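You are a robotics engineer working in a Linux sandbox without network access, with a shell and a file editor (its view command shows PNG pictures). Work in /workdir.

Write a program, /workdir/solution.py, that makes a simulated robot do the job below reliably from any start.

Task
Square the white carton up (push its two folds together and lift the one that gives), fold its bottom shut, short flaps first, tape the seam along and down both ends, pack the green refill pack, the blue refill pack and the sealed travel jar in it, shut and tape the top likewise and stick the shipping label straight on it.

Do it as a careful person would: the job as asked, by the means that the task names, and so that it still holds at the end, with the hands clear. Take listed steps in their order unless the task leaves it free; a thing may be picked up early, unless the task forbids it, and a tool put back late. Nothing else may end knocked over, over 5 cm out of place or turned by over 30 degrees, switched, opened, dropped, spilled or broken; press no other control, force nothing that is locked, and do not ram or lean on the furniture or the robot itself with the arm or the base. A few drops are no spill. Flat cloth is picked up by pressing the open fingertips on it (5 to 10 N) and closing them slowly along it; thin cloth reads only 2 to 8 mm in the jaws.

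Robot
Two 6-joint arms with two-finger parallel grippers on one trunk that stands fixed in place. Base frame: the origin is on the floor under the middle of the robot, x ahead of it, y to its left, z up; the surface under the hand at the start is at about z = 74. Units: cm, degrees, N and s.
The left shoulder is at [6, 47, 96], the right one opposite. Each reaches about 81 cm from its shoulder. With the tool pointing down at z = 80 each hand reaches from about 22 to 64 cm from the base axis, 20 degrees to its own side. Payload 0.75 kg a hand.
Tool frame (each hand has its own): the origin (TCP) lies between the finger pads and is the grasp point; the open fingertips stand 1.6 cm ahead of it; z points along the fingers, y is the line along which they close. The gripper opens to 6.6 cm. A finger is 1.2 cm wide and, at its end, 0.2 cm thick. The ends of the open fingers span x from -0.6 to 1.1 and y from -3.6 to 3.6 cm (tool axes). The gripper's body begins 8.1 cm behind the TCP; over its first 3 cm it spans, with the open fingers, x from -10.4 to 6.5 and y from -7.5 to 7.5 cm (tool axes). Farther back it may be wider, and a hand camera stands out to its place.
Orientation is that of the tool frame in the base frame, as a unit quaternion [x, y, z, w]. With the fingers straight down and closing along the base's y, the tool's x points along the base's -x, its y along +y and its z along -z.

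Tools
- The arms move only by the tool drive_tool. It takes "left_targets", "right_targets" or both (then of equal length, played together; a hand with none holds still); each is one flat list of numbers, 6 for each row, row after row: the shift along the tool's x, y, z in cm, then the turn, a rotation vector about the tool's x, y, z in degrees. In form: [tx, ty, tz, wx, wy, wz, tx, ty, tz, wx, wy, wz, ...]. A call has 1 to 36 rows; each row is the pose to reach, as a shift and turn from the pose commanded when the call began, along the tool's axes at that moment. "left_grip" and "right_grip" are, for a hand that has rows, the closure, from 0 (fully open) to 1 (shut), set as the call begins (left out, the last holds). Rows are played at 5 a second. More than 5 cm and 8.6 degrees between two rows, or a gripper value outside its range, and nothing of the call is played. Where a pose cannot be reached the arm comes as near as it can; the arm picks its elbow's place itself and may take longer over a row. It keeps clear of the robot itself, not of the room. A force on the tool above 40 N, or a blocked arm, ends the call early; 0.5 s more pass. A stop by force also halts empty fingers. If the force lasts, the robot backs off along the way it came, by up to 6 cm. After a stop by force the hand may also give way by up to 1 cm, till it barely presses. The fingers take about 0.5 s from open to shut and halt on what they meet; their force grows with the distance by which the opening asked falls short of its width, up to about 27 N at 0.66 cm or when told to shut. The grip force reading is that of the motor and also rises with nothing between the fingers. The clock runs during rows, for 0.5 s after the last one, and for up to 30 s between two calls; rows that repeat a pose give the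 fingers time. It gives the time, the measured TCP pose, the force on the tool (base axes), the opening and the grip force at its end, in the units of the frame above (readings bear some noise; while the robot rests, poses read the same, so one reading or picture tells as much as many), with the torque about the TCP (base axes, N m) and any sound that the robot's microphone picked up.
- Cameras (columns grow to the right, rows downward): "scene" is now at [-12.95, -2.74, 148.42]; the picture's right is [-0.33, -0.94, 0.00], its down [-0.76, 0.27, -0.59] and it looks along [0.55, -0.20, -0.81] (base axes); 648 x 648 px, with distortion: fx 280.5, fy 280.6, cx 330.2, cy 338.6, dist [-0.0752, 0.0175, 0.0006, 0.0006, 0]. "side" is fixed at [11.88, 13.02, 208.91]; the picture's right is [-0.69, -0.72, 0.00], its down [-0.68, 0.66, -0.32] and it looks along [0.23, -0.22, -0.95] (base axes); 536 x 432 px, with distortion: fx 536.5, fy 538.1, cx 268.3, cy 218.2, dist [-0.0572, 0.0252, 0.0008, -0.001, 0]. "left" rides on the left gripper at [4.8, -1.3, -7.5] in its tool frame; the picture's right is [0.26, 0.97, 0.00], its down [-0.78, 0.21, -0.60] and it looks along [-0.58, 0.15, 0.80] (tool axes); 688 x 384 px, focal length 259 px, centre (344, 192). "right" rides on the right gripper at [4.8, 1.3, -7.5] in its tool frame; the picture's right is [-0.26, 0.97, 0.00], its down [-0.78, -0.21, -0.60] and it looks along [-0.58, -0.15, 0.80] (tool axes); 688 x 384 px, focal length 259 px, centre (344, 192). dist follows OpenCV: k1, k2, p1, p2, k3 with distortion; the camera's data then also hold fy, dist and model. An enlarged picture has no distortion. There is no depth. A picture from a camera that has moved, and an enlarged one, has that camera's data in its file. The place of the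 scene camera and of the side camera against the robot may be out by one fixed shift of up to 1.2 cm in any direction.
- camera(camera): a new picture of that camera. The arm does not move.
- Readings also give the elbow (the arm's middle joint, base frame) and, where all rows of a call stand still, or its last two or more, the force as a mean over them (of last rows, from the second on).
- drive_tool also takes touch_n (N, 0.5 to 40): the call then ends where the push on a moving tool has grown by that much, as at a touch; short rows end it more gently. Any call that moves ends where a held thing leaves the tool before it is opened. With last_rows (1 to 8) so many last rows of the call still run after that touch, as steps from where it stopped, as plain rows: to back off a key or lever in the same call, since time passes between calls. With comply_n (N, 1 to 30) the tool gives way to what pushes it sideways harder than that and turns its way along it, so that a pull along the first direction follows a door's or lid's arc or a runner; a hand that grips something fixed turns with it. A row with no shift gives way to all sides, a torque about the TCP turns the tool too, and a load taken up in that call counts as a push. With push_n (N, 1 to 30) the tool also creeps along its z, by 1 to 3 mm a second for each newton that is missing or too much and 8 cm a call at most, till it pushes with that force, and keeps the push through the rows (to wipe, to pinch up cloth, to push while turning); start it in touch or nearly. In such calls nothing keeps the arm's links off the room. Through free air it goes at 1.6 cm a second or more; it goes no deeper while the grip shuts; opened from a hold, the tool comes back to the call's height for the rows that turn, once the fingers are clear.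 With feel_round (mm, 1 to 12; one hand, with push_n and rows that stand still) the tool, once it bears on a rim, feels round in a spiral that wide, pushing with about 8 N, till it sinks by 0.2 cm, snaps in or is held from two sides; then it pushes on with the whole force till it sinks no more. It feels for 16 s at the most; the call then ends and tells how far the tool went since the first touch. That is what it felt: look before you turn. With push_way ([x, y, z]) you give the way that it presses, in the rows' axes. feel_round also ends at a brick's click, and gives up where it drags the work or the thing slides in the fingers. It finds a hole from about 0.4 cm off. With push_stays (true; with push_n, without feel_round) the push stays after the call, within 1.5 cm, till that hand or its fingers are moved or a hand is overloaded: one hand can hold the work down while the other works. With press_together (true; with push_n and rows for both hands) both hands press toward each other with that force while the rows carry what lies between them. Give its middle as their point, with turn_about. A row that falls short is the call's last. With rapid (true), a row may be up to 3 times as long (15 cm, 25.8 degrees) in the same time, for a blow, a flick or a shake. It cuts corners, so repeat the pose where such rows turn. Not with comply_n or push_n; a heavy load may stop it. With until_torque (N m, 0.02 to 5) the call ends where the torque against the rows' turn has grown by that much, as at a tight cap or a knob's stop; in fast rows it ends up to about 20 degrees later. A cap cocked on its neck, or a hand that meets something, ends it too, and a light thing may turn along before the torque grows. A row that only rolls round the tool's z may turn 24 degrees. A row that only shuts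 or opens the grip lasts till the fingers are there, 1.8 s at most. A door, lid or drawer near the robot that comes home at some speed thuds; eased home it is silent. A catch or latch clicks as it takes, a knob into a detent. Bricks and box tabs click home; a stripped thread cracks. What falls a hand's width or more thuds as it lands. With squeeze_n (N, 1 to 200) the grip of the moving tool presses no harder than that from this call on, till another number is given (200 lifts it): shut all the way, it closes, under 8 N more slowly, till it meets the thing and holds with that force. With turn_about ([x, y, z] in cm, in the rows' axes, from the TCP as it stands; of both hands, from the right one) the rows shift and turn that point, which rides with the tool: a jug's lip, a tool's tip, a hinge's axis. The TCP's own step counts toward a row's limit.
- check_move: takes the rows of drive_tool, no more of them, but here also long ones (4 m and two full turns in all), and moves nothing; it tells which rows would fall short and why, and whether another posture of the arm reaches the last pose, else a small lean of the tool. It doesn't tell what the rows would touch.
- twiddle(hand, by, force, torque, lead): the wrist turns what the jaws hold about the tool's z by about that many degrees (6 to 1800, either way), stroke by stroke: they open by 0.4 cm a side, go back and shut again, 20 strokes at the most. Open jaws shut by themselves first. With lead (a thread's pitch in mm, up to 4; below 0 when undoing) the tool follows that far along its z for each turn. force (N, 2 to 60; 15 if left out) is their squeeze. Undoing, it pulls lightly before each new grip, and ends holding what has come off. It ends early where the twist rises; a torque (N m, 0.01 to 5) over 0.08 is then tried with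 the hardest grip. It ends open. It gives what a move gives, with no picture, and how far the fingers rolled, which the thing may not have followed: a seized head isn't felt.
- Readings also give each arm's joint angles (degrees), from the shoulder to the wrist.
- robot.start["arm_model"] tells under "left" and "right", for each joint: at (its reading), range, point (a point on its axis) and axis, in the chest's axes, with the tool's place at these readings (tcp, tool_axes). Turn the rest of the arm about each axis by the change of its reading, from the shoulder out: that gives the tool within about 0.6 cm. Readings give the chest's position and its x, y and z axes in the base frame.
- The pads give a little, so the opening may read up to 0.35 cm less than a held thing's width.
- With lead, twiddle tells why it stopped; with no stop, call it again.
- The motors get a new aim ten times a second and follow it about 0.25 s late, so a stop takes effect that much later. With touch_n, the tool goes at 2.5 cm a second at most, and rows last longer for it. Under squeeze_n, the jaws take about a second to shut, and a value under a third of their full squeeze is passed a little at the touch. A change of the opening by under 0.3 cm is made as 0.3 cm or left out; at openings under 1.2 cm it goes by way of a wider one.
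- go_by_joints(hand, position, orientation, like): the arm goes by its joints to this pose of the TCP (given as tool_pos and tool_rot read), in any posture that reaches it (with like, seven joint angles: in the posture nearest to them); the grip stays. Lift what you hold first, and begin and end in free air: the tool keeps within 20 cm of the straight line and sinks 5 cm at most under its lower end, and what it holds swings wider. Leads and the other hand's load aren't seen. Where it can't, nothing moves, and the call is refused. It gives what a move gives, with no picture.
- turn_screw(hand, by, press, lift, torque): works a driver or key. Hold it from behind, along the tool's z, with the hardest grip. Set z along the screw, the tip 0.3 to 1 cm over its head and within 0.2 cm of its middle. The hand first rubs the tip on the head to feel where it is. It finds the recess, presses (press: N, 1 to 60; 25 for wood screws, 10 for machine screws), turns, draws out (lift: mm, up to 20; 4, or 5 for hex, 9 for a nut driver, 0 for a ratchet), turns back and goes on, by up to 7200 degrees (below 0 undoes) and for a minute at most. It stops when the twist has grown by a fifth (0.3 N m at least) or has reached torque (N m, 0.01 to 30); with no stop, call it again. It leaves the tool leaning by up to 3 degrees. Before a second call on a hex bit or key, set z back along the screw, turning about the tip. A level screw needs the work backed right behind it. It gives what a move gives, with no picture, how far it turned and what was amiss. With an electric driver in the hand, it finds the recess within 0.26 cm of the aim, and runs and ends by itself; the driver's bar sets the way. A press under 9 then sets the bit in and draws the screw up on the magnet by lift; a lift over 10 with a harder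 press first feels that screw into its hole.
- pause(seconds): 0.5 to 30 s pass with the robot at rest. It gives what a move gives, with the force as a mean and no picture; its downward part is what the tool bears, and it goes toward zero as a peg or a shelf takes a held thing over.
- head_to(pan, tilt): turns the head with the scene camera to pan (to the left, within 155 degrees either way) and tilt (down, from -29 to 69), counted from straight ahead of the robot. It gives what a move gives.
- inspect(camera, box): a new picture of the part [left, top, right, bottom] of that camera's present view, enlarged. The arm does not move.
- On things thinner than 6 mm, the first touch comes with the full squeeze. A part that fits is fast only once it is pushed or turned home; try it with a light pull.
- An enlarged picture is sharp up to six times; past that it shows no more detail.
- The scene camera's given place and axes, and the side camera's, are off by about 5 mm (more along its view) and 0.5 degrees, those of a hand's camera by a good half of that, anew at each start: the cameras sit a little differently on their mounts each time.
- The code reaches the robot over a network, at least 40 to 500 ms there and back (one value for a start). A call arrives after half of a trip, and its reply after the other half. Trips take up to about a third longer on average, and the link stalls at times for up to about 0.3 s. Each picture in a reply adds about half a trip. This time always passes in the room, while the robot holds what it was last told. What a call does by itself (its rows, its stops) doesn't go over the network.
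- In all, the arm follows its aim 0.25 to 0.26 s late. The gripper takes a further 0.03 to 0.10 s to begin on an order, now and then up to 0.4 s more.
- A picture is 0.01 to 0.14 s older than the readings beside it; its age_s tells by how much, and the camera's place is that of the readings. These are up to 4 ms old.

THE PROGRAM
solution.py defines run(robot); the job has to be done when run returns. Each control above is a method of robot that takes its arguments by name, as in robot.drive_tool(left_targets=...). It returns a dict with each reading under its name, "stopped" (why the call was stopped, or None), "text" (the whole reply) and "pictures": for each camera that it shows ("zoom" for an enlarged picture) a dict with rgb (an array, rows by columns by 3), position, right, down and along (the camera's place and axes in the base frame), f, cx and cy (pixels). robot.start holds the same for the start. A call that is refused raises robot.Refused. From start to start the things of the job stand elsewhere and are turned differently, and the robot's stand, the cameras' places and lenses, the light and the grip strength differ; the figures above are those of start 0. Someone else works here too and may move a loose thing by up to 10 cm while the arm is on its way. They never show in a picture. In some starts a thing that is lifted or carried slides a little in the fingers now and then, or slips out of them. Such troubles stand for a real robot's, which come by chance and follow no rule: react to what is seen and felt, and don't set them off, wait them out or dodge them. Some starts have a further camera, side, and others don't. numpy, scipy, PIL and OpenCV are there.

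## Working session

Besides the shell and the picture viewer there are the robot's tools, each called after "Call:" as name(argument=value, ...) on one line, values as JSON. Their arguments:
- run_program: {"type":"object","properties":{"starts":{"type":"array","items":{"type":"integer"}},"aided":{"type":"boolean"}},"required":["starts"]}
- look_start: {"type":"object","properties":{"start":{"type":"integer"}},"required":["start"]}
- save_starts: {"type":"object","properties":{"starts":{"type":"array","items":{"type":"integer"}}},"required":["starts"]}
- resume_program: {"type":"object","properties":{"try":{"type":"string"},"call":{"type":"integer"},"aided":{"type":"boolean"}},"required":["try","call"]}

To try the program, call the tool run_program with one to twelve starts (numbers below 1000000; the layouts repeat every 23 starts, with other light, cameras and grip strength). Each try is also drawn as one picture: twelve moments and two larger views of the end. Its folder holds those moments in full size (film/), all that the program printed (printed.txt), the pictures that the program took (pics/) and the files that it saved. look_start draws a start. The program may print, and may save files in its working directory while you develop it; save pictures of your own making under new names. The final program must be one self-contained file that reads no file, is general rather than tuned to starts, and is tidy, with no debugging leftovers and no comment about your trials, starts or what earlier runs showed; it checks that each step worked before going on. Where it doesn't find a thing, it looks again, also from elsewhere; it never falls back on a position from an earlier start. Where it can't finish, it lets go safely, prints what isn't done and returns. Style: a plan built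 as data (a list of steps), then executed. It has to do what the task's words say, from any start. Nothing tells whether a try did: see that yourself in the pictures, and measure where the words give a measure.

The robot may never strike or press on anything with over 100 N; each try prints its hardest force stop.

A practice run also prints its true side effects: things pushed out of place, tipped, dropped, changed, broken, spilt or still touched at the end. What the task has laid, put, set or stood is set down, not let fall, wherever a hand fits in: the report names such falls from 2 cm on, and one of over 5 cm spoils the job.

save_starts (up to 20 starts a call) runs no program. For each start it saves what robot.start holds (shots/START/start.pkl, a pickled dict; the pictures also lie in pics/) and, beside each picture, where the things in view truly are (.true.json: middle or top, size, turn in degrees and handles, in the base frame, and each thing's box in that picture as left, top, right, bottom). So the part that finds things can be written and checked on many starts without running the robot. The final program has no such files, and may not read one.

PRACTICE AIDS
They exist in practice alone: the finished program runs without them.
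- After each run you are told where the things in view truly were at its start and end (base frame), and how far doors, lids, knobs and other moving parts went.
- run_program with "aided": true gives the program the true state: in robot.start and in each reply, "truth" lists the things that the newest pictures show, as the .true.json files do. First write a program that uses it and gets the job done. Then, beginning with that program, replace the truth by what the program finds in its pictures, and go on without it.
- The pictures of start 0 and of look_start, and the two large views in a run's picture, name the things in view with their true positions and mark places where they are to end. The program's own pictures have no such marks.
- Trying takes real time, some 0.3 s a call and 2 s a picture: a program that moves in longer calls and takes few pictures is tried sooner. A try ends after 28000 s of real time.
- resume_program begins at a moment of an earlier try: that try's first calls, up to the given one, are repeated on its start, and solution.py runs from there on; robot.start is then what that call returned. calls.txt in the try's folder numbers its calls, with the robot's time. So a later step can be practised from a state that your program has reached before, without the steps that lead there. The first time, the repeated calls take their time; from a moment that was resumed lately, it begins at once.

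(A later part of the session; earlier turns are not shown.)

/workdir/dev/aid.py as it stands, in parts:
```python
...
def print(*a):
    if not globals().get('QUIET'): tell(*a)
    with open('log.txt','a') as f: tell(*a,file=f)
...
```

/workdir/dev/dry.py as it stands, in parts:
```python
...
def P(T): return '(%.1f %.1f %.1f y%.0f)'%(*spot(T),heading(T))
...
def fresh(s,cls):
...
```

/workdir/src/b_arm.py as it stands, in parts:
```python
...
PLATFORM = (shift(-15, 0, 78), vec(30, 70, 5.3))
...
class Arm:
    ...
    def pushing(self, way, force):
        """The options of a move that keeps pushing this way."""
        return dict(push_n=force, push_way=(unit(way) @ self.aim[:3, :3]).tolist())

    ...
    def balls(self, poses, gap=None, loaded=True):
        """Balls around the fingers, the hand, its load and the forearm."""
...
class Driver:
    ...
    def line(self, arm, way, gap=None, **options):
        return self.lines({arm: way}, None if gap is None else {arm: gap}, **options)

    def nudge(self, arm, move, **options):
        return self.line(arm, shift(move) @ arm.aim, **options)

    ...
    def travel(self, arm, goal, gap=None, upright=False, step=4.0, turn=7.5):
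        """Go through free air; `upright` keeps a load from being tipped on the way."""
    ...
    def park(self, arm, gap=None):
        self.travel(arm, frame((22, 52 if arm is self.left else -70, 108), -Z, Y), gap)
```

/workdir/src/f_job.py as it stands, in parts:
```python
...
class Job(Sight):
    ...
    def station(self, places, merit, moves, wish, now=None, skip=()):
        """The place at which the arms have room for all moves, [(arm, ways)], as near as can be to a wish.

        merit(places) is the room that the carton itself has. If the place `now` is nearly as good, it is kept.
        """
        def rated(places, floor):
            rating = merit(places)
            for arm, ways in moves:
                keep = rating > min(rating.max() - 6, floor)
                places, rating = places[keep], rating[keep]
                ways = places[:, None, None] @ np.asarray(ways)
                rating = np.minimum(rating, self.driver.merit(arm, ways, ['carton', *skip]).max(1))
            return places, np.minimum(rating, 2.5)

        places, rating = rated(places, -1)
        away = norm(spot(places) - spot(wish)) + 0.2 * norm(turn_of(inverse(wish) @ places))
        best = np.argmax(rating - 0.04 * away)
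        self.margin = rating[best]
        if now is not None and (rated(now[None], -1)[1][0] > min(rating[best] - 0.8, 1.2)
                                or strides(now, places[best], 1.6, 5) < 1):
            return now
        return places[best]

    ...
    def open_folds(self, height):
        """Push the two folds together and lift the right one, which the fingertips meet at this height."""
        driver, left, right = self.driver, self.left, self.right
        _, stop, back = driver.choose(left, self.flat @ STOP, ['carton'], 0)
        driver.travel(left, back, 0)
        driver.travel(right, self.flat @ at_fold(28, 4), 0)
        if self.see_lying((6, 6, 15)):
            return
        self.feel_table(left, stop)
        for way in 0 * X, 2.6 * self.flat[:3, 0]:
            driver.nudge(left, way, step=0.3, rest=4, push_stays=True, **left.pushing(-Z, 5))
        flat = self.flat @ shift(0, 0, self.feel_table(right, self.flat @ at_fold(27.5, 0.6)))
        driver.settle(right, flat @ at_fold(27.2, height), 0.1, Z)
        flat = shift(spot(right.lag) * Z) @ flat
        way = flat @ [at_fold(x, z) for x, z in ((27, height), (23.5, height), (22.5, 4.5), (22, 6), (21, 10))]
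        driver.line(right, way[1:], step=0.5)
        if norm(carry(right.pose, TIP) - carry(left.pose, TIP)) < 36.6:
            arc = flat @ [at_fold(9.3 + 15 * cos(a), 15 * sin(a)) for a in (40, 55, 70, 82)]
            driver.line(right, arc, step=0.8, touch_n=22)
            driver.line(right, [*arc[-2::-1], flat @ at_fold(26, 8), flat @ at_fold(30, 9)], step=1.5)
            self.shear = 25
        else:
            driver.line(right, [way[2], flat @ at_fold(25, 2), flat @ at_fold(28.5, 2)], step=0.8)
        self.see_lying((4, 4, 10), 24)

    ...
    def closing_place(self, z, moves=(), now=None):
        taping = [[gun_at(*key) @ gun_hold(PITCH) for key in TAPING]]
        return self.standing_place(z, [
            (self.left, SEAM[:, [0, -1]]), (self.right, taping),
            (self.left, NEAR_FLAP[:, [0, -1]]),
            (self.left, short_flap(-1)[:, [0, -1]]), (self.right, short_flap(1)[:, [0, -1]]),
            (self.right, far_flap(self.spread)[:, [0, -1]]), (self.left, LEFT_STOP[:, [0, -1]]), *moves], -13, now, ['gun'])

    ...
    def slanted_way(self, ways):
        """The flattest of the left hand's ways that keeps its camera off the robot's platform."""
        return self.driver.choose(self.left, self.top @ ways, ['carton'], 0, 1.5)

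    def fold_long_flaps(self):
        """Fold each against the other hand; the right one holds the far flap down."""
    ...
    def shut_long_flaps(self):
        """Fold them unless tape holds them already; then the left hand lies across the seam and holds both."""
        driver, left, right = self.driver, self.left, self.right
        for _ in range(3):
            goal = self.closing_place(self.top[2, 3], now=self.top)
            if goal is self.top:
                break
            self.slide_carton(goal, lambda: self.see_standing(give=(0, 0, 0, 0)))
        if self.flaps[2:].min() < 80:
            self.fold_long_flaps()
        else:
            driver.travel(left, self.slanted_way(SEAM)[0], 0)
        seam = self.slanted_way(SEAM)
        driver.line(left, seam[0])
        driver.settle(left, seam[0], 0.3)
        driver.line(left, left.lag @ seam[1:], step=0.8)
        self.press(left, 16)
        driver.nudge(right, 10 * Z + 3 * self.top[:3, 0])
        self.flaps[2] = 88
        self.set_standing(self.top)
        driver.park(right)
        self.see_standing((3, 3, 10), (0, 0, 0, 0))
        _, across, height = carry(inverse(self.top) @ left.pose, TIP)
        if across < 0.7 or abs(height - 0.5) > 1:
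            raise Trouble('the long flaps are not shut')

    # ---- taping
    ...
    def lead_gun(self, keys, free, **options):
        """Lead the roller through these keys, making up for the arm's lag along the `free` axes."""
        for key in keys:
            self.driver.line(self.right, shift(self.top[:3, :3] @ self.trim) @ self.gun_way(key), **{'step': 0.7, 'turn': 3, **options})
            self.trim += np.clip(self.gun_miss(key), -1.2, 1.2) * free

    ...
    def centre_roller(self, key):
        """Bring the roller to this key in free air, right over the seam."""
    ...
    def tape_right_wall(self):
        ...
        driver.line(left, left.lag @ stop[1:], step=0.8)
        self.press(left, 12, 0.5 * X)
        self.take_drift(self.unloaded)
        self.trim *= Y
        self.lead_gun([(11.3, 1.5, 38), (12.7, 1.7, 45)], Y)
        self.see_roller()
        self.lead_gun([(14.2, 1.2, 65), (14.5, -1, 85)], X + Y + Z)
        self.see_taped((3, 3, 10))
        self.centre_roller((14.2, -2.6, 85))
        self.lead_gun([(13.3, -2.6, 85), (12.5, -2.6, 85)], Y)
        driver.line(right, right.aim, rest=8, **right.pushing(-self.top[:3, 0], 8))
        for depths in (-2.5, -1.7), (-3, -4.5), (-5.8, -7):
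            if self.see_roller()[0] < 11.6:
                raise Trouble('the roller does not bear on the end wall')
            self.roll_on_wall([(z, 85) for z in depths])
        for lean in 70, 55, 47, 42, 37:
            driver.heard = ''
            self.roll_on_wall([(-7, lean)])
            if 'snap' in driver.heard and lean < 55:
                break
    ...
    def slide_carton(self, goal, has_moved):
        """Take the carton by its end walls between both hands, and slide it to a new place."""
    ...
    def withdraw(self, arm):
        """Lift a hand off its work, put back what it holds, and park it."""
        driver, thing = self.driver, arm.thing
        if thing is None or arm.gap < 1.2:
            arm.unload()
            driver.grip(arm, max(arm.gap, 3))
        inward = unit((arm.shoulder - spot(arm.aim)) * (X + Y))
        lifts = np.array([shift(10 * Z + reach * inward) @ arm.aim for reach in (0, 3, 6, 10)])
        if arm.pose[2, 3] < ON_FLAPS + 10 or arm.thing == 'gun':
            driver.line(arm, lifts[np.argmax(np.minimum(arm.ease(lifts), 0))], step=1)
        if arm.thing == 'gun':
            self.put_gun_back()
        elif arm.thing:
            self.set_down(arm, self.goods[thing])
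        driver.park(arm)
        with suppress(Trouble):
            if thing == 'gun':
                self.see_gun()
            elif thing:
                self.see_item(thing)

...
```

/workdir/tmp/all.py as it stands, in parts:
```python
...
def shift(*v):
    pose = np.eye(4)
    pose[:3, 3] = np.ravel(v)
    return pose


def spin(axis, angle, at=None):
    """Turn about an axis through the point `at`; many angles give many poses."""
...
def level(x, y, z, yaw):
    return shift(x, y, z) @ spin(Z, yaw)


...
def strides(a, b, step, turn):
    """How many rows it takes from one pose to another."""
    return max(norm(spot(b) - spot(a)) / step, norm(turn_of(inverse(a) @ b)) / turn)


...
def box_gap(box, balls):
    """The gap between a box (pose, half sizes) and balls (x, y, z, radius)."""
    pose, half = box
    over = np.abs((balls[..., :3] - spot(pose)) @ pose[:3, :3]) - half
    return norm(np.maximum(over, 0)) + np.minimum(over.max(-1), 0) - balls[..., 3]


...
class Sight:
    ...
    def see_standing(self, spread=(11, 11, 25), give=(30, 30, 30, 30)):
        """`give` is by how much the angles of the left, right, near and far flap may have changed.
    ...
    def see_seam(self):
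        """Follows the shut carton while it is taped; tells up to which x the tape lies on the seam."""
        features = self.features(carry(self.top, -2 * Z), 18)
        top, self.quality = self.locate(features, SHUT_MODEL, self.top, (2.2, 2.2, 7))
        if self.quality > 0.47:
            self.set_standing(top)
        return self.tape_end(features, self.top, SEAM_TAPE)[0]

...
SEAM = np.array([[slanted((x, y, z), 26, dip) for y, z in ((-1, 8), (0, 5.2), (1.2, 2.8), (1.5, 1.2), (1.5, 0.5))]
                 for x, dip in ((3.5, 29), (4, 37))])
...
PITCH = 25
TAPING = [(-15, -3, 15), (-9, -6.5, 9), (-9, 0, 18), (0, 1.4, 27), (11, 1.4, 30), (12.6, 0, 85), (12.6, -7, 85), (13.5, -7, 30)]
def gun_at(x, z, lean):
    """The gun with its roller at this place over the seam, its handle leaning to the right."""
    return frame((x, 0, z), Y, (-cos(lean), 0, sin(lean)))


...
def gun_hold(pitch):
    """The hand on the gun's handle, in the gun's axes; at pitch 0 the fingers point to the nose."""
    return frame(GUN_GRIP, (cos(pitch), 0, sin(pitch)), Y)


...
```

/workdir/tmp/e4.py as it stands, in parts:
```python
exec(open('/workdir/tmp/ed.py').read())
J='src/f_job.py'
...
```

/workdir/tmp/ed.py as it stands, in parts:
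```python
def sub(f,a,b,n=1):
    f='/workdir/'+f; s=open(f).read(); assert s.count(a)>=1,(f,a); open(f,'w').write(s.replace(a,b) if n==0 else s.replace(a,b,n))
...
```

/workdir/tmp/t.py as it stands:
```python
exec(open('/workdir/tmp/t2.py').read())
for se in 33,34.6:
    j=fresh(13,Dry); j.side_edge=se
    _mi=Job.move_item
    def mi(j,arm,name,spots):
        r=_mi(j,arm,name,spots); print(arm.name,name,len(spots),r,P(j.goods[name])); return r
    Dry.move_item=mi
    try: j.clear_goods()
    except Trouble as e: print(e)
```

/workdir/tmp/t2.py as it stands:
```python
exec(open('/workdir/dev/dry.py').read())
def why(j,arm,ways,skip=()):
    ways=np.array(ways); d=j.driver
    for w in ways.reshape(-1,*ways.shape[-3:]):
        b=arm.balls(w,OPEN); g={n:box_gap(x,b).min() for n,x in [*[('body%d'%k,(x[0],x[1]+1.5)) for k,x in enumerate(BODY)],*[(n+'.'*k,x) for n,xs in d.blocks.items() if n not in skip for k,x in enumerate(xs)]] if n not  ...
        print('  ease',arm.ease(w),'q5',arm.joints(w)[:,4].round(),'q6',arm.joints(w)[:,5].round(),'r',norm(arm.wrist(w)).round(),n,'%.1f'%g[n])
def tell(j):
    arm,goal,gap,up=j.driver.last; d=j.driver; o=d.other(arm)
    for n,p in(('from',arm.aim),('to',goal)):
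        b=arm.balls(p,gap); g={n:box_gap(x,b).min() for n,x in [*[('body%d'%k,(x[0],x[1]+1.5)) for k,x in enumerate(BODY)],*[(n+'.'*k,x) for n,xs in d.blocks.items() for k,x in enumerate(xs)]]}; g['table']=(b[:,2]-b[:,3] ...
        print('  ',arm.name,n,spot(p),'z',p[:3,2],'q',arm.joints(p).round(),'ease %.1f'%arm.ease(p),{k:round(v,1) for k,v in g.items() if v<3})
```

```bash
cd /workdir && for d in runs/143_*; do echo $d; grep -E "^#(7|12|21|26) |v[0-9]+ (top|taped) " $d/log.txt | grep -B1 -E "^#(7|12|21|26) " | grep -v "^--" | cut -c1-130 | awk '{print}' | grep -v "^#" | cut -c1-60 | tr '\n' ' '; echo; done; cat tmp/t5.py | head -60; cat dry.sh
```

```text
runs/143_start1127
   v24 top (32.7 -12.9 93.7 y-92) sh 90 [95. 97. 88. 93.] q     v48 taped (32.1 -13.5 93.7 y-89) q 0.72 10.5  || box [ 0.    v84 top (34.8 -14.2 86.3 y-99) sh 90 [95. 94. 88. 89.] q  
runs/143_start1129
   v21 top (29.7 -13.0 93.7 y-91) sh 90 [109. 119.  88.  97.    v45 taped (30.1 -13.3 93.7 y-90) q 0.73 10.5  || box [-0.    v83 top (33.2 -12.8 86.3 y-98) sh 90 [93. 95. 88. 89.] q     v110 taped (33.2 -13.3 86.3 y-99) q 0.77 10.5  || box [-0 
runs/143_start1134
   v25 top (28.8 -13.3 93.7 y-89) sh 90 [110. 120.  88.  91.    v47 taped (29.2 -13.8 93.7 y-89) q 0.73 10.5  || box [ 0.    v86 top (33.2 -12.8 86.3 y-100) sh 90 [92. 94. 88. 90.] q    v110 taped (33.3 -13.4 86.3 y-100) q 0.76 10.5  || box [-    v129 top (40.6 -10.3 86.3 y-94) sh 90 [90. 90. 88. 90.] q 
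runs/143_start1136
   v27 top (29.6 -13.2 93.7 y-92) sh 90 [101.  99.  88.  93.    v49 taped (29.9 -13.6 93.7 y-92) q 0.80 10.5  || box [ 0.    v89 top (34.8 -14.3 86.3 y-98) sh 90 [94. 95. 88. 89.] q     v112 taped (34.9 -14.8 86.3 y-99) q 0.84 10.5  || box [ 0 
runs/143_start1137
   v21 top (30.0 -13.1 93.7 y-91) sh 90 [108. 117.  88.  82.    v43 taped (30.4 -13.5 93.7 y-90) q 0.81 10.5  || box [ 0.    v89 top (33.3 -8.4 86.3 y-96) sh 90 [102.  96.  88.  75.]    v112 taped (33.4 -9.1 86.3 y-96) q 0.78 10.5  || box [ 0. 
runs/143_start1144
   v30 top (34.8 -12.7 93.7 y-92) sh 90 [ 97. 100.  88.  96.    v53 taped (33.4 -13.5 93.7 y-88) q 0.66 10.5  || box [-0.    v87 top (36.0 -12.7 86.3 y-102) sh 90 [97. 96. 88. 91.] q    v111 taped (36.3 -13.1 86.3 y-105) q 0.76 10.5  || box [- 
runs/143_start1145
   v19 top (30.0 -13.0 93.7 y-91) sh 90 [107. 120.  88.  85.    v43 taped (30.3 -14.0 93.7 y-93) q 0.64 10.5  || box [ 0.    v80 top (33.6 -14.4 86.3 y-99) sh 90 [98. 92. 88. 97.] q     v103 taped (34.0 -15.1 86.3 y-103) q 0.67 10.5  || box [- 
runs/143_start1146

runs/143_start1148
   v27 top (34.1 -13.5 93.7 y-92) sh 90 [98. 99. 88. 92.] q  
runs/143_start1149
   v22 top (32.3 -13.1 93.7 y-91) sh 90 [ 97. 110.  88.  78.    v46 taped (32.5 -13.5 93.7 y-91) q 0.76 10.5  || box [ 0.    v80 top (34.0 -14.4 86.3 y-98) sh 90 [95. 93. 88. 90.] q     v104 taped (34.0 -14.9 86.3 y-98) q 0.80 10.5  || box [ 0 
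exec(open('/workdir/tmp/t2.py').read())
import os
def names(d,skip): return ['plat','trunk','shR','shL']+[n for n,bs in d.blocks.items() if n not in skip for b in bs]+['table']
_st=Job.station
def station(j,places,merit,moves,wish,now=None,skip=()):
    r=_st(j,places,merit,moves,wish,now,skip); out=[]; d=j.driver
    m=merit(r[None])[0]
    if m<1: out.append('own %.1f'%m)
    for k,(arm,ways) in enumerate(moves):
        w=r@np.asarray(ways); ms=d.merit(arm,w,['carton',*skip]); b=w[np.argmax(ms)]
        if ms.max()<1:
            g=d.room(arm,b,['carton',*skip],OPEN,True).min(0); e=arm.ease(b)
            out.append('%d%s:'%(k,arm.name[0])+','.join(['%s%.1f'%(n[:5],x) for n,x in zip(names(d,['carton',*skip]),g) if x<1]+(['ease%.1f@%d r%.0f'%(e.min(),e.argmin(),norm(arm.wrist(b[e.argmin()])))] if e.min()<1 else [])))
    c=sys._getframe(1).f_code.co_name; c=sys._getframe(2).f_code.co_name if c=='standing_place' else c
    j.notes=getattr(j,'notes',{}); j.notes[c[:5]+('%d'%r[2,3])]='%s %s'%(P(r),' '.join(out)) if out else ''
    return r
Dry.station=station
def _cg(j):
    Job.clear_gun(j); j.moved="gun%.0f"%(j.gun[1,3]-j.gun_home[1,3])
Dry.clear_gun=_cg
STEPS=[(a[0].__name__,*a[1:]) for t,acts in PLAN[1:] for a in acts]
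for s in [s for s in eval(os.environ.get('S','range(23)'))][int(sys.argv[1])::2]:
    j=fresh(s,Dry); err=''; j.home=j.gun
    for name,*a in STEPS:
        try: getattr(j,name)(*a)
        except Trouble as e:
            err=' !!%s%s: %s %s'%(name,a,e,[f.lineno for f in traceback.extract_tb(e.__traceback__)[1:]]); pickle.dump({k:v for k,v in j.__dict__.items() if k not in('eye',)},open('/workdir/tmp/fail%d.pkl'%s,'wb')); break
    print("%2d e%.0f lab(%.0f %.0f)"%(s,j.edge,*spot(j.label)[:2]),getattr(j,"moved",""),'; '.join(k+' '+v for k,v in getattr(j,'notes',{}).items() if v),err,flush=True)
#!/bin/bash
export OMP_NUM_THREADS=1 OPENBLAS_NUM_THREADS=1; python3 ${1:-tmp/t.py} 0 > tmp/o0 2>&1 & python3 ${1:-tmp/t.py} 1 > tmp/o1 2>&1; wait
if grep -q Traceback tmp/o0 tmp/o1; then grep -A30 Traceback tmp/o0 tmp/o1 -h | grep -v '\^\^' | tail -12 | cut -c1-200; fi; cat tmp/o0 tmp/o1 | grep '^ \?[0-9]' | sort -n | cut -c1-${2:-200}
```

```bash
cd /workdir && sed -n '/^#25 /,/^#27 /p' runs/143_start1145/log.txt | cut -c1-230; echo; grep -n -i -B3 -A3 "body" runs/143_start1134/log.txt | cut -c1-230 | head -40; S="[1145%23,1134%23,1127%23]" ./dry.sh tmp/t5.py 420
```

```text
#25 tape_top done: call 549 t=1228 cpu 9 margin 0.8 rss 381
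   v102 held q 0.86 err [-0.2  1.  -0.5] grip [-24.4   3.3   1.8] pitch 25 off 0.3 0.0 | roller [13.6 -1.   0.2] lean 44 tilt 1.0 yaw 0.4
   v103 taped (34.0 -15.1 86.3 y-103) q 0.67 10.5  || box [-0.3 -0.5 -0. ] y0 t0 btf=90 ftf=90
   v104 held q 0.87 err [ 0.2  1.5 -1.3] grip [-24.8   3.1   1.5] pitch 25 off -0.1 -0.7 | roller [14.6 -0.8 -2.6] lean 83 tilt 0.9 yaw -0.3
   v105 held q 0.87 err [ 0.1  1.4 -1.2] grip [-24.8   3.    1.5] pitch 25 off -0.7 0.5 | roller [14.  -1.4 -1.4] lean 84 tilt 2.1 yaw -0.8
   [568 drive_tool]  ['heard: rip, rip']
   v106 held q 0.87 err [-0.2  1.2 -0.9] grip [-24.6   2.9   1.6] pitch 25 off -5.5 -0.5 | roller [12.9 -0.6 -3.5] lean 79 tilt 2.0 yaw 0.2
   [571 drive_tool]  ['heard: rip']
   v107 held q 0.86 err [ 0.4  1.7 -1.4] grip [-24.6   2.9   1.6] pitch 25 off -6.4 -1.5 | roller [12.8 -0.8 -1.5] lean 80 tilt 5.0 yaw 2.1
   [574 drive_tool] row 5 (right hand): F at 40 N (the readings are from after the stop) ( ["right hand out of reach, approached as far as the arm can: row 4 (row 4: the arm would meet the robot's body; "]
   v108 held q 0.88 err [ 0.2  1.5 -1.3] grip [-24.6   2.9   1.5] pitch 25 off -5.7 -1.7 | roller [12.1 -1.3 -1.5] lean 84 tilt 5.0 yaw 3.2
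   [576 drive_tool] row 3 (right hand): F at 65 N (the readings are from after the stop) ( []
   [577 drive_tool] row 3 (right hand): F at 58 N (the readings are from after the stop) ( ["right hand out of reach, approached as far as the arm can: row 3 (row 3: the arm would meet the robot's body; "]
   [578 drive_tool]  ['heard: rip, snap, rip']
   [580 drive_tool]  ['heard: rip']
   [581 drive_tool]  ['heard: snap']
#26 tape_right_wall done: call 586 t=1309 cpu 7 margin 0.8 rss 381
   v109 held q 0.84 err [-0.3  1.2 -0.9] grip [-24.2   3.3   1.8] pitch 24 off -6.1 -2.5 | roller [19.6 -1.2  0. ] lean 35 tilt -0.0 yaw 0.1
#27 put_gun_back done: call 595 t=1330 cpu 2 margin 0.8 rss 381

96-   v58 taped (28.8 -13.2 93.7 y-88) q 0.75 10.5  || box [ 0.  -0.2 -0. ] y0 t0 bbf=90 fbf=90
97-   v59 carried q 0.55 [0.3 1.5 0. ] [-0.4  0.  -0.6] true (array([ 0.1,  1.5, -0.1]), array([ 1.1, -0. , 57. ]))
98-   v60 carried q 0.54 [-0.3  0.2  0. ] [-0.7  0.  -0.7] true (array([-0.6,  0.4, -0.4]), array([ 0.6,  0.6, 57. ]))
99:   [342 drive_tool]  ["left hand out of reach, approached as far as the arm can: row 5 (row 5: the arm would meet the robot's body; s"]
100-   v61 top (29.3 2.5 86.3 y-87) sh 90 [ 1. -0. -1.  2.] q 0.43 
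101-#15 turn_over done: call 350 t=734 cpu 9 margin 1.4 rss 367
102-   v62 top (29.3 2.5 86.3 y-87) sh 90 [ 1. -0. -1.  2.] q 0.41 true (29.0 2.5 y-88) z 86.2 tilt 0 sh 89 btf=1 ftf=0 ltf=0 rtf=0
--
183-   v114 held q 0.87 err [ 0.1  0.7 -0.3] grip [-24.8   3.7   0. ] pitch 18 off -8.7 -2.7 | roller [12.9 -1.3 -1.7] lean 82 tilt 4.0 yaw 0.5
184-   [595 drive_tool]  ['heard: rip']
185-   v115 held q 0.88 err [ 0.2  0.6 -0.4] grip [-24.8   3.6   0.1] pitch 19 off -6.5 -2.0 | roller [12.5 -0.8 -2.6] lean 86 tilt 3.0 yaw 2.1
186:   [597 drive_tool]  ["right hand out of reach, approached as far as the arm can: row 2 (row 2: the arm would meet the robot's body; "]
187:   [598 drive_tool]  ["right hand out of reach, approached as far as the arm can: row 1 (row 1: the arm would meet the robot's body; "]
188-   [599 drive_tool]  ['heard: rip']
189-   [601 drive_tool]  ['heard: snap, rip']
190-#26 tape_right_wall done: call 606 t=1257 cpu 8 margin 0.3 rss 370
 0 e26 lab(55 3) gun0 squar74 (40.0 -17.0 74.0 y-80) own 0.7 4r:plat0.8; closi93 (34.0 -13.0 93.7 y-90) 0l:ease0.8@0 r58 1r:ease0.8@0 r58; closi86 (34.0 -13.0 86.3 y-95) own 1.0 
 7 e22 lab(47 9) gun-16 squar74 (39.5 -26.0 74.0 y-96) 0l:ease1.0@0 r57 4r:plat0.7 
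18 e23 lab(47 12) gun-16 squar74 (32.3 -8.5 74.0 y-80) own -0.2 4r:plat-0.6 
```

```bash
cd /workdir && cat > tmp/q1.py <<'E'
exec(open('/workdir/tmp/t2.py').read())
j=fresh(18,Dry)
d=j.driver
for top in [level(34,-15.1,86.3,-103),level(33.3,-13.4,86.3,-100),level(34.9,-14.8,86.3,-99),level(36.3,-13.1,86.3,-105),level(34,-14.9,86.3,-98),level(34,-13,86.3,-95),level(34,-13,86.3,-90)]:
    out=[]
    for key in (12.6,-3,85),(12.6,-4.5,85),(12.6,-7,85),(12.6,-7,88),(12.6,-7,80):
        for p in 25,:
            pose=top@gun_at(*key)@gun_hold(p)
            b=d.right.balls(pose[None],2.2,False)[0]
            g=box_gap(PLATFORM,b); out.append('%.1f@%d'%(g.min(),g.argmin()))
    print(P(top),out,b[g.argmin()].round(1))
E
python3 tmp/q1.py
```

```text
(34.0 -15.1 86.3 y-103) ['3.1@6', '1.8@14', '-0.7@14', '-2.8@14', '2.8@13'] [ 16.5 -60.9  89.5   3.6]
(33.3 -13.4 86.3 y-100) ['3.4@14', '1.9@14', '-0.6@14', '-2.6@14', '2.9@14'] [ 15.9 -63.3  90.1   4. ]
(34.9 -14.8 86.3 y-99) ['4.0@14', '2.7@14', '0.7@14', '-0.6@14', '3.6@14'] [ 18.4 -65.   90.1   4. ]
(36.3 -13.1 86.3 y-105) ['3.3@14', '1.8@14', '-0.7@14', '-2.8@14', '2.8@14'] [ 14.6 -61.3  90.1   4. ]
(34.0 -14.9 86.3 y-98) ['4.0@14', '2.7@14', '0.7@14', '-0.6@14', '3.6@14'] [ 18.4 -65.4  90.1   4. ]
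(34.0 -13.0 86.3 y-95) ['5.5@14', '4.4@14', '2.8@14', '2.1@14', '5.1@14'] [ 21.  -64.2  90.1   4. ]
(34.0 -13.0 86.3 y-90) ['8.9@14', '8.1@14', '7.1@14', '6.6@14', '8.6@14'] [ 25.5 -65.1  90.1   4. ]
```

```bash
cd /workdir && cp -r src tmp/src_2100 && cat > tmp/e1.py <<'E'
exec(open('/workdir/tmp/ed.py').read())
f='/workdir/src/f_job.py'
sub(f,"""        taping = [[gun_at(*key) @ gun_hold(PITCH) for key in TAPING]]
""","""        taping = [[gun_at(*key) for key in TAPING] + [spin(Z, -7) @ gun_at(*TAPING[-2])]] @ gun_hold(PITCH)
""")
sub(f,"""        driver, left, right = self.driver, self.left, self.right
        for _ in range(3):
            goal = self.closing_place(self.top[2, 3], now=self.top)
            if goal is self.top:
                break
            self.slide_carton(goal, lambda: self.see_standing(give=(0, 0, 0, 0)))
        if self.flaps[2:].min() < 80:
            self.fold_long_flaps()
        else:
            driver.travel(left, self.slanted_way(SEAM)[0], 0)
""","""        driver, left, right = self.driver, self.left, self.right
        taped = self.flaps[2:].min() > 80
        for _ in range(3):
            goal = self.closing_place(self.top[2, 3], now=self.top)
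            if goal is self.top:
                break
            self.slide_carton(goal, self.see_carton if taped else lambda: self.see_standing(give=(0, 0, 0, 0)))
        if taped:
            driver.travel(left, self.slanted_way(SEAM)[0], 0)
        else:
            self.fold_long_flaps()
""")
sub(f,"""        driver.park(right)
        self.see_standing((3, 3, 10), (0, 0, 0, 0))
""","""        driver.park(right)
        if taped:
            self.see_seam()
        else:
            self.see_standing((3, 3, 10), (0, 0, 0, 0))
""")
sub(f,"""        lifts = np.array([shift(10 * Z + reach * inward) @ arm.aim for reach in (0, 3, 6, 10)])
""","""        lifts = np.array([shift(up * Z + reach * inward) @ arm.aim for up, reach in product((10, 5, 0), (0, 3, 6, 10))])
""")
E
python3 tmp/e1.py; sed -i 's/j.notes\[c\[:5\]+(.%d.%r\[2,3\])\]=.*/j.notes[c[:5]+("%d"%r[2,3])]="%s %s"%(P(r)," ".join(out)) if out or (c[:5]=="closi" and r[2,3]<90) else ""/' tmp/t5.py; time ./dry.sh tmp/t5.py 330
```

```text
 0 e26 lab(55 3) gun0 squar74 (40.0 -17.0 74.0 y-80) own 0.7 4r:plat0.8; closi93 (34.0 -13.0 93.7 y-90) 0l:ease0.8@0 r58 1r:ease0.8@0 r58; closi86 (34.0 -13.0 86.3 y-95) own 1.0 
 1 e25 lab(55 9) gun0 squar74 (39.9 -17.0 74.0 y-90) 1r:gun0.7 4r:plat0.9; closi93 (33.9 -13.0 93.7 y-90) 0l:ease0.8@0 r58 1r:ease0.8@0 r58; closi86 (33.9 -13.0 86.3 y-95) own 1.0 
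 2 e22 lab(50 9) gun-8 squar74 (40.0 -17.5 74.0 y-90) 4r:plat0.9; closi86 (35.0 -14.5 86.3 y-95)  
 3 e22 lab(52 11) gun0 squar74 (36.5 -8.0 74.0 y-62) own 0.4 1r:gun0.8; closi86 (35.0 -14.5 86.3 y-95)  
 4 e22 lab(47 14) gun0 closi86 (35.0 -14.5 86.3 y-95)  
 5 e22 lab(58 10) gun0 closi86 (35.0 -14.5 86.3 y-95)  
 6 e25 lab(53 3) gun0 squar74 (39.2 -25.0 74.0 y-92) 0l:label0.8 4r:plat0.7,shR0.6; closi93 (33.2 -13.0 93.7 y-90) 0l:ease0.9@0 r58; closi86 (34.7 -14.5 86.3 y-95)  
 7 e22 lab(47 9) gun-16 squar74 (39.5 -26.0 74.0 y-96) 0l:ease1.0@0 r57 4r:plat0.7; closi86 (35.0 -14.5 86.3 y-95)  
 8 e22 lab(47 15) gun0 squar74 (37.5 -14.0 74.0 y-83) 4r:plat0.7; closi86 (34.5 -14.5 86.3 y-95)  
 9 e22 lab(53 6) gun0 squar74 (39.5 -20.0 74.0 y-88) own 0.5 1r:gun0.3 4r:plat0.7; closi86 (35.0 -14.5 86.3 y-95)  
10 e22 lab(43 11) gun-16 squar74 (39.5 -21.0 74.0 y-75) own 0.8 1r:gun0.8 4r:shR0.8; turn_86 (29.0 0.5 86.3 y-85) own 0.4 0l:ease0.5@2 r58; closi86 (35.0 -14.5 86.3 y-95)  
11 e25 lab(55 11) gun0 squar74 (36.9 -14.0 74.0 y-58) own 0.3; closi93 (33.9 -13.0 93.7 y-90) 0l:ease0.8@0 r58 1r:ease0.8@0 r58; closi86 (33.9 -13.0 86.3 y-95) own 1.0 
12 e22 lab(50 14) gun-8 closi86 (35.0 -14.5 86.3 y-95)  
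13 e30 lab(63 -5) gun0 closi93 (35.3 -13.0 93.7 y-90) own 0.2 0l:ease0.5@0 r58 1r:ease0.3@0 r59 5r:ease0.6@0 r58; turn_86 (39.8 6.5 86.3 y-110) own 0.6 3l:green0.8; closi86 (36.8 -16.0 86.3 y-95) own 0.4 0l:ease0.1@1 r59 5r:ease0.2@0 r59 
14 e22 lab(56 14) gun0 closi86 (34.5 -14.5 86.3 y-95)  
15 e22 lab(57 2) gun0 closi86 (35.0 -14.5 86.3 y-95)  
16 e25 lab(58 15) gun0 closi93 (33.8 -13.0 93.7 y-90) 0l:ease0.8@0 r58 1r:ease0.9@0 r58; closi86 (35.3 -14.5 86.3 y-95) 5r:ease1.0@0 r58 
17 e30 lab(60 8) gun0 closi93 (35.3 -13.0 93.7 y-90) own 0.2 0l:ease0.5@0 r58 1r:ease0.3@0 r59 5r:ease0.6@0 r58; turn_86 (39.8 6.5 86.3 y-110) own 0.6 3l:jar0.9,blue 0.6; closi86 (36.8 -16.0 86.3 y-95) own 0.4 0l:ease0.1@1 r59 5r:ease0.2@0 r59 
18 e23 lab(47 12) gun-16 squar74 (32.3 -8.5 74.0 y-80) own -0.2 4r:plat-0.6; closi86 (34.1 -13.0 86.3 y-95)  
19 e22 lab(49 -3) gun-8 squar74 (41.0 -28.0 74.0 y-88) own 0.1 0l:label0.3,ease0.2@2 r51 4r:plat0.7; closi86 (32.0 -11.5 86.3 y-90)  
20 e23 lab(42 -0) gun-8 squar74 (38.6 -25.0 74.0 y-76) own 0.1 0l:ease0.1@1 r51 4r:plat0.1; closi93 (29.6 -13.0 93.7 y-90) own 0.7; turn_86 (28.1 0.5 86.3 y-90) own 0.2; closi86 (29.6 -13.0 86.3 y-90) own 0.7 0l:plat0.7 
21 e30 lab(56 0) gun0 closi93 (35.3 -13.0 93.7 y-90) own 0.2 0l:ease0.5@0 r58 1r:ease0.3@0 r59 5r:ease0.6@0 r58; turn_86 (36.8 5.0 86.3 y-95) own 0.4 3l:green1.0; closi86 (36.8 -16.0 86.3 y-95) own 0.4 0l:ease0.1@1 r59 5r:ease0.2@0 r59; label86 (42.8 -22.0 86.3 y-55) 0l:ease0.7@1 r55 
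22 e25 lab(54 15) gun0 squar74 (35.4 -11.0 74.0 y-85) 4r:plat0.7; closi93 (33.9 -13.0 93.7 y-90) 0l:ease0.8@0 r58 1r:ease0.8@0 r58; closi86 (33.9 -13.0 86.3 y-95) own 1.0 Traceback (most recent call last):
  File "/workdir/tmp/e1.py", line 3, in <module>
    sub(f,"""        taping = [[gun_at(*key) @ gun_hold(PITCH) for key in TAPING]]
    ~~~^^^^^^^^^^^^^^^^^^^^^^^^^^^^^^^^^^^^^^^^^^^^^^^^^^^^^^^^^^^^^^^^^^^^^^^^^^^
    ""","""        taping = [[gun_at(*key) for key in TAPING] + [spin(Z, -7) @ gun_at(*TAPING[-2])]] @ gun_hold(PITCH)
    ^^^^^^^^^^^^^^^^^^^^^^^^^^^^^^^^^^^^^^^^^^^^^^^^^^^^^^^^^^^^^^^^^^^^^^^^^^^^^^^^^^^^^^^^^^^^^^^^^^^^^^^^^^^^^^^^^^
    """)
    ^^^^
  File "<string>", line 2, in sub
FileNotFoundError: [Errno 2] No such file or directory: '/workdir//workdir/src/f_job.py'

real	4m47.087s
user	9m4.904s
sys	0m7.438s
```

```bash
cd /workdir && cat tmp/ed.py; sed -i "s#f='/workdir/src/f_job.py'#f='src/f_job.py'#" tmp/e1.py && python3 tmp/e1.py && S="[0,2,13,19]" ./dry.sh tmp/t5.py 330
```

```text
def sub(f,a,b,n=1):
    f='/workdir/'+f; s=open(f).read(); assert s.count(a)>=1,(f,a); open(f,'w').write(s.replace(a,b) if n==0 else s.replace(a,b,n))
def cut(f,a,b,new):
    f='/workdir/'+f; s=open(f).read(); i=s.index(a); k=s.index(b,i+1) if b else len(s); open(f,'w').write(s[:i]+new+s[k:])
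 0 e26 lab(55 3) gun0 squar74 (40.0 -17.0 74.0 y-80) own 0.7 4r:plat0.8; closi93 (34.0 -13.0 93.7 y-90) 0l:ease0.8@0 r58 1r:ease0.8@0 r58; closi86 (34.0 -13.0 86.3 y-90) 1r:plat-0.2 5r:ease0.0@0 r59 
 2 e22 lab(50 9) gun-8 squar74 (40.0 -17.5 74.0 y-90) 4r:plat0.9; closi86 (30.5 -11.5 86.3 y-85) own 1.0 0l:plat0.9 1r:plat0.7 5r:ease0.8@0 r58; label86 (30.5 -11.5 86.3 y-85) own 1.0 
13 e30 lab(63 -5) gun0 closi93 (35.3 -13.0 93.7 y-90) own 0.2 0l:ease0.5@0 r58 1r:ease0.3@0 r59 5r:ease0.6@0 r58; turn_86 (39.8 6.5 86.3 y-110) own 0.6 3l:green0.8; closi86 (33.8 -13.0 86.3 y-90) own -0.3 1r:plat-0.3 5r:ease0.2@0 r59 
19 e22 lab(49 -3) gun-8 squar74 (41.0 -28.0 74.0 y-88) own 0.1 0l:label0.3,ease0.2@2 r51 4r:plat0.7; closi86 (30.5 -11.5 86.3 y-85) own 1.0 0l:plat0.9 1r:plat0.7 5r:ease0.8@0 r58 
```

```bash
cd /workdir && for d in runs/143_*; do echo "== $d"; for r in '/^#11 /,/^#12 /p' '/^#25 /,/^#26 /p'; do sed -n "$r" $d/log.txt | grep -E "held|snap|^#(12|26)" | tail -6 | sed -E 's/.*roller (\[.*\]) lean ([0-9]+).*/\1 L\2/; s/.*\[([0-9]+) drive_tool\].*heard: (.*).\]/\1:\2/; s/#.* call ([0-9]+).*/end \1/' | tr '\n' ' '; echo; done; done
```

```text
== runs/143_start1127
[13.9 -1.  -2.2] L85 [13.2 -0.1 -2.7] L83 [13.1 -0.5 -3.1] L80 [12.9 -0.6 -3.3] L83 319:snap end 324 

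== runs/143_start1129
[15.2 -0.7 13.9] L105 [13.   0.2 -2.9] L81 [12.9 -0.2 -2.9] L79 [12.7 -1.  -2.9] L84 308:snap end 313 
[13.9 -0.7 -2.1] L84 [12.9  0.3 -3.5] L80 [13.   0.3 -2.9] L76 [12.5 -0.3 -2.4] L80 601:snap end 606 
== runs/143_start1134
[13.5 -0.   0. ] L43 [14.2 -0.8 -2.5] L84 [12.8  0.5 11.1] L99 [13.  -0.8 -1. ] L84 [13.  -0.6 -3.9] L84 end 312 
589:snap, rip [13.   0.9 -4.6] L78 [12.9 -1.3 -1.7] L82 [12.5 -0.8 -2.6] L86 601:snap, rip end 606 
== runs/143_start1136
[14.9 -0.9 -4.2] L79 [13.7 -1.2 -1.7] L86 [13.  -0.1 -2.1] L84 [13.1 -1.2 -1.4] L83 [13.  -0.9 -4. ] L84 end 332 
601:snap, rip [13.   0.2 -4.6] L80 [13.1 -0.5 -1.8] L81 [12.6 -1.3 -3.3] L85 611:snap, rip end 620 
== runs/143_start1137
[13.6 -1.3 -1.4] L86 [13.6  0.  12. ] L101 [13.4 -0.9 -1. ] L83 [13.4 -0.8 -3.8] L84 297:snap end 302 
[14.3 -0.9 -2.1] L84 [13.2  0.2 -4.3] L79 [13.3 -0.1 -1.8] L81 [13.1 -0.7 -4.2] L82 623:snap end 628 
== runs/143_start1144
[14.8 -0.5 13.6] L105 [13.7  0.2 13.1] L104 [12.7  0.2 -2.9] L79 [12.5 -0.3 -3.6] L83 339:snap end 344 
[12.8  0.6 -4.2] L78 [12.8  0.1 -2.1] L80 [12.7  0.1 -2. ] L80 590:rip, snap, rip, rip 595:snap end 598 
== runs/143_start1145
[14.1 -1.2 -2.1] L83 [13.1 -0.8 -3.4] L80 [12.9 -1.  -1.6] L80 [12.9 -1.9 -2.8] L83 296:snap end 301 
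[12.9 -0.6 -3.5] L79 [12.8 -0.8 -1.5] L80 [12.1 -1.3 -1.5] L84 578:rip, snap, rip 581:snap end 586 
== runs/143_start1146


== runs/143_start1148


== runs/143_start1149
[13.9 -0.5 -1.9] L85 [13.3  0.2 -2.4] L83 [13.3  0.1 -2.7] L80 [13.1 -0.6 -2.7] L84 306:snap end 311 
[15.3 -0.5 14. ] L105 [13.3  0.7 -3.3] L80 [13.3  0.3 -2.1] L79 [13.  -0.1 -3.2] L82 563:snap end 568 
```

```bash
cd /workdir && for d in runs/143_start1134 runs/143_start1136 runs/143_start1144 runs/143_start1129; do echo "== $d"; sed -n '/^#25 /,/^#26 /p' $d/log.txt | sed -E 's/q 0\.[0-9]+ err//; s/drive_tool//' | cut -c1-170; done; ls runs/143_start1134 | head -20; sed -n '583,606p' runs/143_start1134/calls.txt | cut -c1-150
```

```text
== runs/143_start1134
#25 tape_top done: call 569 t=1183 cpu 9 margin 0.3 rss 370
   [575 ]  ['heard: rip']
   v109 held  [-0.   0.7 -0.5] grip [-24.8   3.7   0.1] pitch 20 off 1.5 0.7 | roller [11.2 -0.5  1.2] lean 50 tilt 5.1 yaw 0.9
   v110 taped (33.3 -13.4 86.3 y-100) q 0.76 10.5  || box [-0.2 -0.2 -0. ] y0 t0 btf=90 ftf=90
   v111 held  [ 0.4  1.  -0.7] grip [-24.9   3.7   0.1] pitch 20 off -1.4 -0.5 | roller [15.1 -0.5 -3.6] lean 80 tilt 1.1 yaw -0.2
   v112 held  [ 0.2  0.7 -0.4] grip [-24.9   3.6   0. ] pitch 20 off -1.6 -0.5 | roller [13.8 -0.8 -1.9] lean 84 tilt 1.0 yaw -1.2
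   [589 ]  ['heard: snap, rip']
   v113 held  [ 0.9  1.4 -1.2] grip [-24.9   3.6   0.1] pitch 19 off -6.7 -1.5 | roller [13.   0.9 -4.6] lean 78 tilt 1.1 yaw 2.2
   [591 ]  ['heard: rip']
   [592 ]  ['heard: rip']
   v114 held  [ 0.1  0.7 -0.3] grip [-24.8   3.7   0. ] pitch 18 off -8.7 -2.7 | roller [12.9 -1.3 -1.7] lean 82 tilt 4.0 yaw 0.5
   [595 ]  ['heard: rip']
   v115 held  [ 0.2  0.6 -0.4] grip [-24.8   3.6   0.1] pitch 19 off -6.5 -2.0 | roller [12.5 -0.8 -2.6] lean 86 tilt 3.0 yaw 2.1
   [597 ]  ["right hand out of reach, approached as far as the arm can: row 2 (row 2: the arm would meet the robot's body; "]
   [598 ]  ["right hand out of reach, approached as far as the arm can: row 1 (row 1: the arm would meet the robot's body; "]
   [599 ]  ['heard: rip']
   [601 ]  ['heard: snap, rip']
#26 tape_right_wall done: call 606 t=1257 cpu 8 margin 0.3 rss 370
== runs/143_start1136
#25 tape_top done: call 579 t=1398 cpu 9 margin 1.1 rss 366
   v111 held  [-0.   1.  -0.5] grip [-24.6   3.8   1.2] pitch 16 off -0.8 0.2 | roller [13.5 -0.5  0.2] lean 44 tilt 3.0 yaw 1.7
   v112 taped (34.9 -14.8 86.3 y-99) q 0.84 10.5  || box [ 0.1 -0.2 -0. ] y-1 t0 btf=91 ftf=90
   v113 held  [ 0.4  1.  -0.7] grip [-24.5   3.8   1.3] pitch 16 off -1.6 0.7 | roller [14.9 -0.5 -2.7] lean 83 tilt 2.0 yaw 0.7
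   v114 held  [ -1.6   0.9 -16.1] grip [-24.4   3.2  -1.2] pitch -17 off 19.5 2.2 | roller [15.4 -1.3 14. ] lean 107 tilt 1.1 yaw 1.8
   v115 held  [ -1.1   1.  -16.3] grip [-24.4   3.3  -1.2] pitch -17 off 19.3 2.2 | roller [15.5 -0.8 13.6] lean 105 tilt 1.1 yaw 1.2
   [601 ]  ['heard: snap, rip']
   v116 held  [ 0.1  0.7 -0.5] grip [-24.6   3.7   1.3] pitch 15 off -6.0 -1.2 | roller [13.   0.2 -4.6] lean 80 tilt 0.9 yaw 1.9
   [603 ]  ['heard: rip']
   [604 ]  ['heard: rip']
   v117 held  [ 0.5  1.2 -0.7] grip [-24.6   3.6   1.2] pitch 15 off -7.6 -1.2 | roller [13.1 -0.5 -1.8] lean 81 tilt 4.0 yaw 2.1
   [607 ]  ['heard: rip']
   v118 held  [ 0.4  1.  -0.7] grip [-24.5   3.7   1.3] pitch 15 off -6.8 -1.0 | roller [12.6 -1.3 -3.3] lean 85 tilt 3.2 yaw 2.2
   [609 ]  ['heard: rip']
   [611 ]  ['heard: snap, rip']
#26 tape_right_wall done: call 620 t=1495 cpu 8 margin 1.1 rss 366
== runs/143_start1144
#25 tape_top done: call 559 t=1184 cpu 10 margin 0.1 rss 378
   v110 held  [ 0.2  0.3 -0.1] grip [-24.1   3.5  -0.7] pitch 28 off -0.3 1.2 | roller [13.  -0.6 -0.1] lean 44 tilt -0.1 yaw -1.5
   v111 taped (36.3 -13.1 86.3 y-105) q 0.76 10.5  || box [-0.3 -0.1 -0. ] y0 t0 btf=90 ftf=90
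   v112 held  [ 0.5  0.8 -0.4] grip [-24.2   3.6  -0.8] pitch 28 off -0.9 0.5 | roller [14.3  0.1 -3.1] lean 83 tilt 1.0 yaw 0.0
   v113 held  [ -0.8   0.7 -16.4] grip [-24.2   3.5   0.7] pitch -29 off 20.9 1.5 | roller [14.9 -0.7 13.9] lean 105 tilt 0.8 yaw 1.3
   [578 ]  ['heard: rip']
   v114 held  [0.1 0.2 0.1] grip [-24.2   3.5  -0.7] pitch 27 off -5.6 -0.5 | roller [12.8  0.6 -4.2] lean 78 tilt 0.9 yaw 0.7
   [581 ]  ["right hand out of reach, approached as far as the arm can: row 2 (row 2: the arm would meet the robot's body; ", 'heard: rip']
   [582 ]  ["right hand out of reach, approached as far as the arm can: row 5 (row 5: the arm would meet the robot's body; ", 'heard: rip']
   v115 held  [ 0.2  0.4 -0.2] grip [-24.1   3.6  -0.8] pitch 27 off -6.0 -0.2 | roller [12.8  0.1 -2.1] lean 80 tilt 2.9 yaw 1.7
   [584 ]  ["right hand out of reach, approached as far as the arm can: row 1 (row 1: the arm would meet the robot's body; "]
   [585 ]  ["right hand out of reach, approached as far as the arm can: row 1 (row 1: the arm would meet the robot's body; "]
   v116 held  [ 0.1  0.2 -0.1] grip [-24.2   3.6  -0.7] pitch 27 off -5.8 -0.7 | roller [12.7  0.1 -2. ] lean 80 tilt 2.0 yaw 2.5
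   [587 ]  ["right hand out of reach, approached as far as the arm can: row 1 (row 1: the arm would meet the robot's body; "]
   [588 ]  ["right hand out of reach, approached as far as the arm can: row 1 (row 1: the arm would meet the robot's body; "]
   [589 ] row 1 (right hand): the arm was blocked (arm near the robot's body); t ["right hand out of reach, approached as far as the arm can: row 1 (row 1: the arm would 
   [590 ]  ['heard: rip, snap, rip, rip']
   [595 ]  ['heard: snap']
#26 tape_right_wall done: call 598 t=1255 cpu 7 margin 0.1 rss 378
== runs/143_start1129
#25 tape_top done: call 569 t=1415 cpu 10 margin 0.4 rss 373
   v109 held  [ 0.   0.8 -0.5] grip [-23.7   3.5  -0.3] pitch 32 off -0.4 1.5 | roller [13.3 -1.  -0. ] lean 44 tilt 1.2 yaw -0.5
   v110 taped (33.2 -13.3 86.3 y-99) q 0.77 10.5  || box [-0.2 -0.3 -0. ] y0 t0 btf=91 ftf=91
   v111 held  [ 0.3  0.8 -0.6] grip [-23.8   3.5  -0.4] pitch 32 off -0.5 0.5 | roller [14.4 -0.4 -2.3] lean 83 tilt 1.1 yaw -0.5
   v112 held  [ 0.2  0.6 -0.5] grip [-23.9   3.4  -0.3] pitch 31 off -0.0 0.5 | roller [13.9 -0.7 -2.1] lean 84 tilt 1.1 yaw -1.1
   [588 ]  ['heard: rip']
   v113 held  [ 0.1  0.6 -0.3] grip [-23.8   3.3  -0.4] pitch 32 off -3.1 0.2 | roller [12.9  0.3 -3.5] lean 80 tilt 2.1 yaw 0.7
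   v114 held  [-0.   0.7 -0.3] grip [-23.7   3.3  -0.3] pitch 31 off -5.6 -1.0 | roller [13.   0.3 -2.9] lean 76 tilt 3.9 yaw 3.5
   [593 ]  ["right hand out of reach, approached as far as the arm can: row 5 (row 5: the arm would meet the robot's body; "]
   [594 ]  ["right hand out of reach, approached as far as the arm can: row 2 (row 2: the arm would meet the robot's body; "]
   v115 held  [ 0.2  0.8 -0.4] grip [-23.7   3.3  -0.3] pitch 31 off -5.8 -1.0 | roller [12.5 -0.3 -2.4] lean 80 tilt 5.1 yaw 3.1
   [596 ]  ["right hand out of reach, approached as far as the arm can: row 1 (row 1: the arm would meet the robot's body; "]
   [597 ]  ["right hand out of reach, approached as far as the arm can: row 1 (row 1: the arm would meet the robot's body; "]
   [598 ]  ['heard: rip']
   [601 ]  ['heard: snap']
#26 tape_right_wall done: call 606 t=1504 cpu 7 margin 0.4 rss 373
calls.txt
film
film.png
log.txt
mark_1.pkl
mark_10.pkl
mark_11.pkl
mark_12.pkl
mark_13.pkl
mark_14.pkl
mark_15.pkl
mark_16.pkl
mark_17.pkl
mark_18.pkl
mark_19.pkl
mark_2.pkl
mark_20.pkl
mark_21.pkl
mark_22.pkl
mark_23.pkl
583 1215.0 s inspect
584 1217.5 s drive_tool
585 1218.6 s drive_tool
586 1218.7 s inspect
587 1220.9 s drive_tool
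588 1222.0 s drive_tool
589 1224.4 s drive_tool
590 1224.4 s inspect
591 1227.3 s drive_tool
592 1229.1 s drive_tool
593 1229.2 s inspect
594 1231.5 s drive_tool
595 1233.5 s drive_tool
596 1233.6 s inspect
597 1235.7 s drive_tool
598 1236.4 s drive_tool
599 1239.0 s drive_tool
600 1242.9 s drive_tool
601 1245.5 s drive_tool
602 1247.5 s drive_tool
603 1250.2 s drive_tool
604 1252.2 s drive_tool
605 1256.4 s drive_tool
606 1257.2 s go_by_joints
```

```bash
cd /workdir && cat > tmp/e1.py <<'E'
exec(open('/workdir/tmp/ed.py').read())
f='src/f_job.py'
sub(f,"spin(Z, -7) @ gun_at","spin(Z, -4) @ gun_at")
sub(f,"strides(now, places[best], 1.6, 5) < 1","strides(now, places[best], 1.6, 4) < 1")
sub(f,"""        self.centre_roller((14.2, -2.6, 85))
        self.lead_gun([(13.3, -2.6, 85), (12.5, -2.6, 85)], Y)
        driver.line(right, right.aim, rest=8, **right.pushing(-self.top[:3, 0], 8))
""","""        self.centre_roller((14.2, -2.4, 85))
        self.lead_gun([(13.3, -2.4, 85), (12.5, -2.2, 85)], Y)
        driver.nudge(right, 0.8 * Z, step=0.15, rest=3, **right.pushing(-self.top[:3, 0], 8))
""")
E
python3 tmp/e1.py;  S="[0,2,13,19,20,6]" ./dry.sh tmp/t5.py 330
```

```text
 0 e26 lab(55 3) gun0 squar74 (40.0 -17.0 74.0 y-80) own 0.7 4r:plat0.8; closi93 (34.0 -13.0 93.7 y-90) 0l:ease0.8@0 r58 1r:ease0.8@0 r58; closi86 (32.5 -13.0 86.3 y-90) own 0.8 0l:ease0.7@0 r58 1r:plat0.8 
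 2 e22 lab(50 9) gun-8 squar74 (40.0 -17.5 74.0 y-90) 4r:plat0.9; closi86 (33.5 -14.5 86.3 y-90) 0l:ease1.0@0 r58 
 6 e25 lab(53 3) gun0 squar74 (39.2 -25.0 74.0 y-92) 0l:label0.8 4r:plat0.7,shR0.6; closi93 (33.2 -13.0 93.7 y-90) 0l:ease0.9@0 r58; closi86 (33.2 -14.5 86.3 y-90)  
13 e30 lab(63 -5) gun0 closi93 (35.3 -13.0 93.7 y-90) own 0.2 0l:ease0.5@0 r58 1r:ease0.3@0 r59 5r:ease0.6@0 r58; turn_86 (39.8 6.5 86.3 y-110) own 0.6 3l:green0.8; closi86 (36.8 -16.0 86.3 y-95) own 0.4 0l:ease0.1@1 r59 1r:plat0.6 5r:ease0.2@0 r59 
19 e22 lab(49 -3) gun-8 squar74 (41.0 -28.0 74.0 y-88) own 0.1 0l:label0.3,ease0.2@2 r51 4r:plat0.7; closi86 (33.5 -14.5 86.3 y-90) 0l:ease1.0@0 r58 
20 e23 lab(42 -0) gun-8 squar74 (38.6 -25.0 74.0 y-76) own 0.1 0l:ease0.1@1 r51 4r:plat0.1; closi93 (29.6 -13.0 93.7 y-90) own 0.7; turn_86 (28.1 0.5 86.3 y-90) own 0.2; closi86 (29.6 -11.5 86.3 y-85) own 0.4 0l:plat0.6 
```

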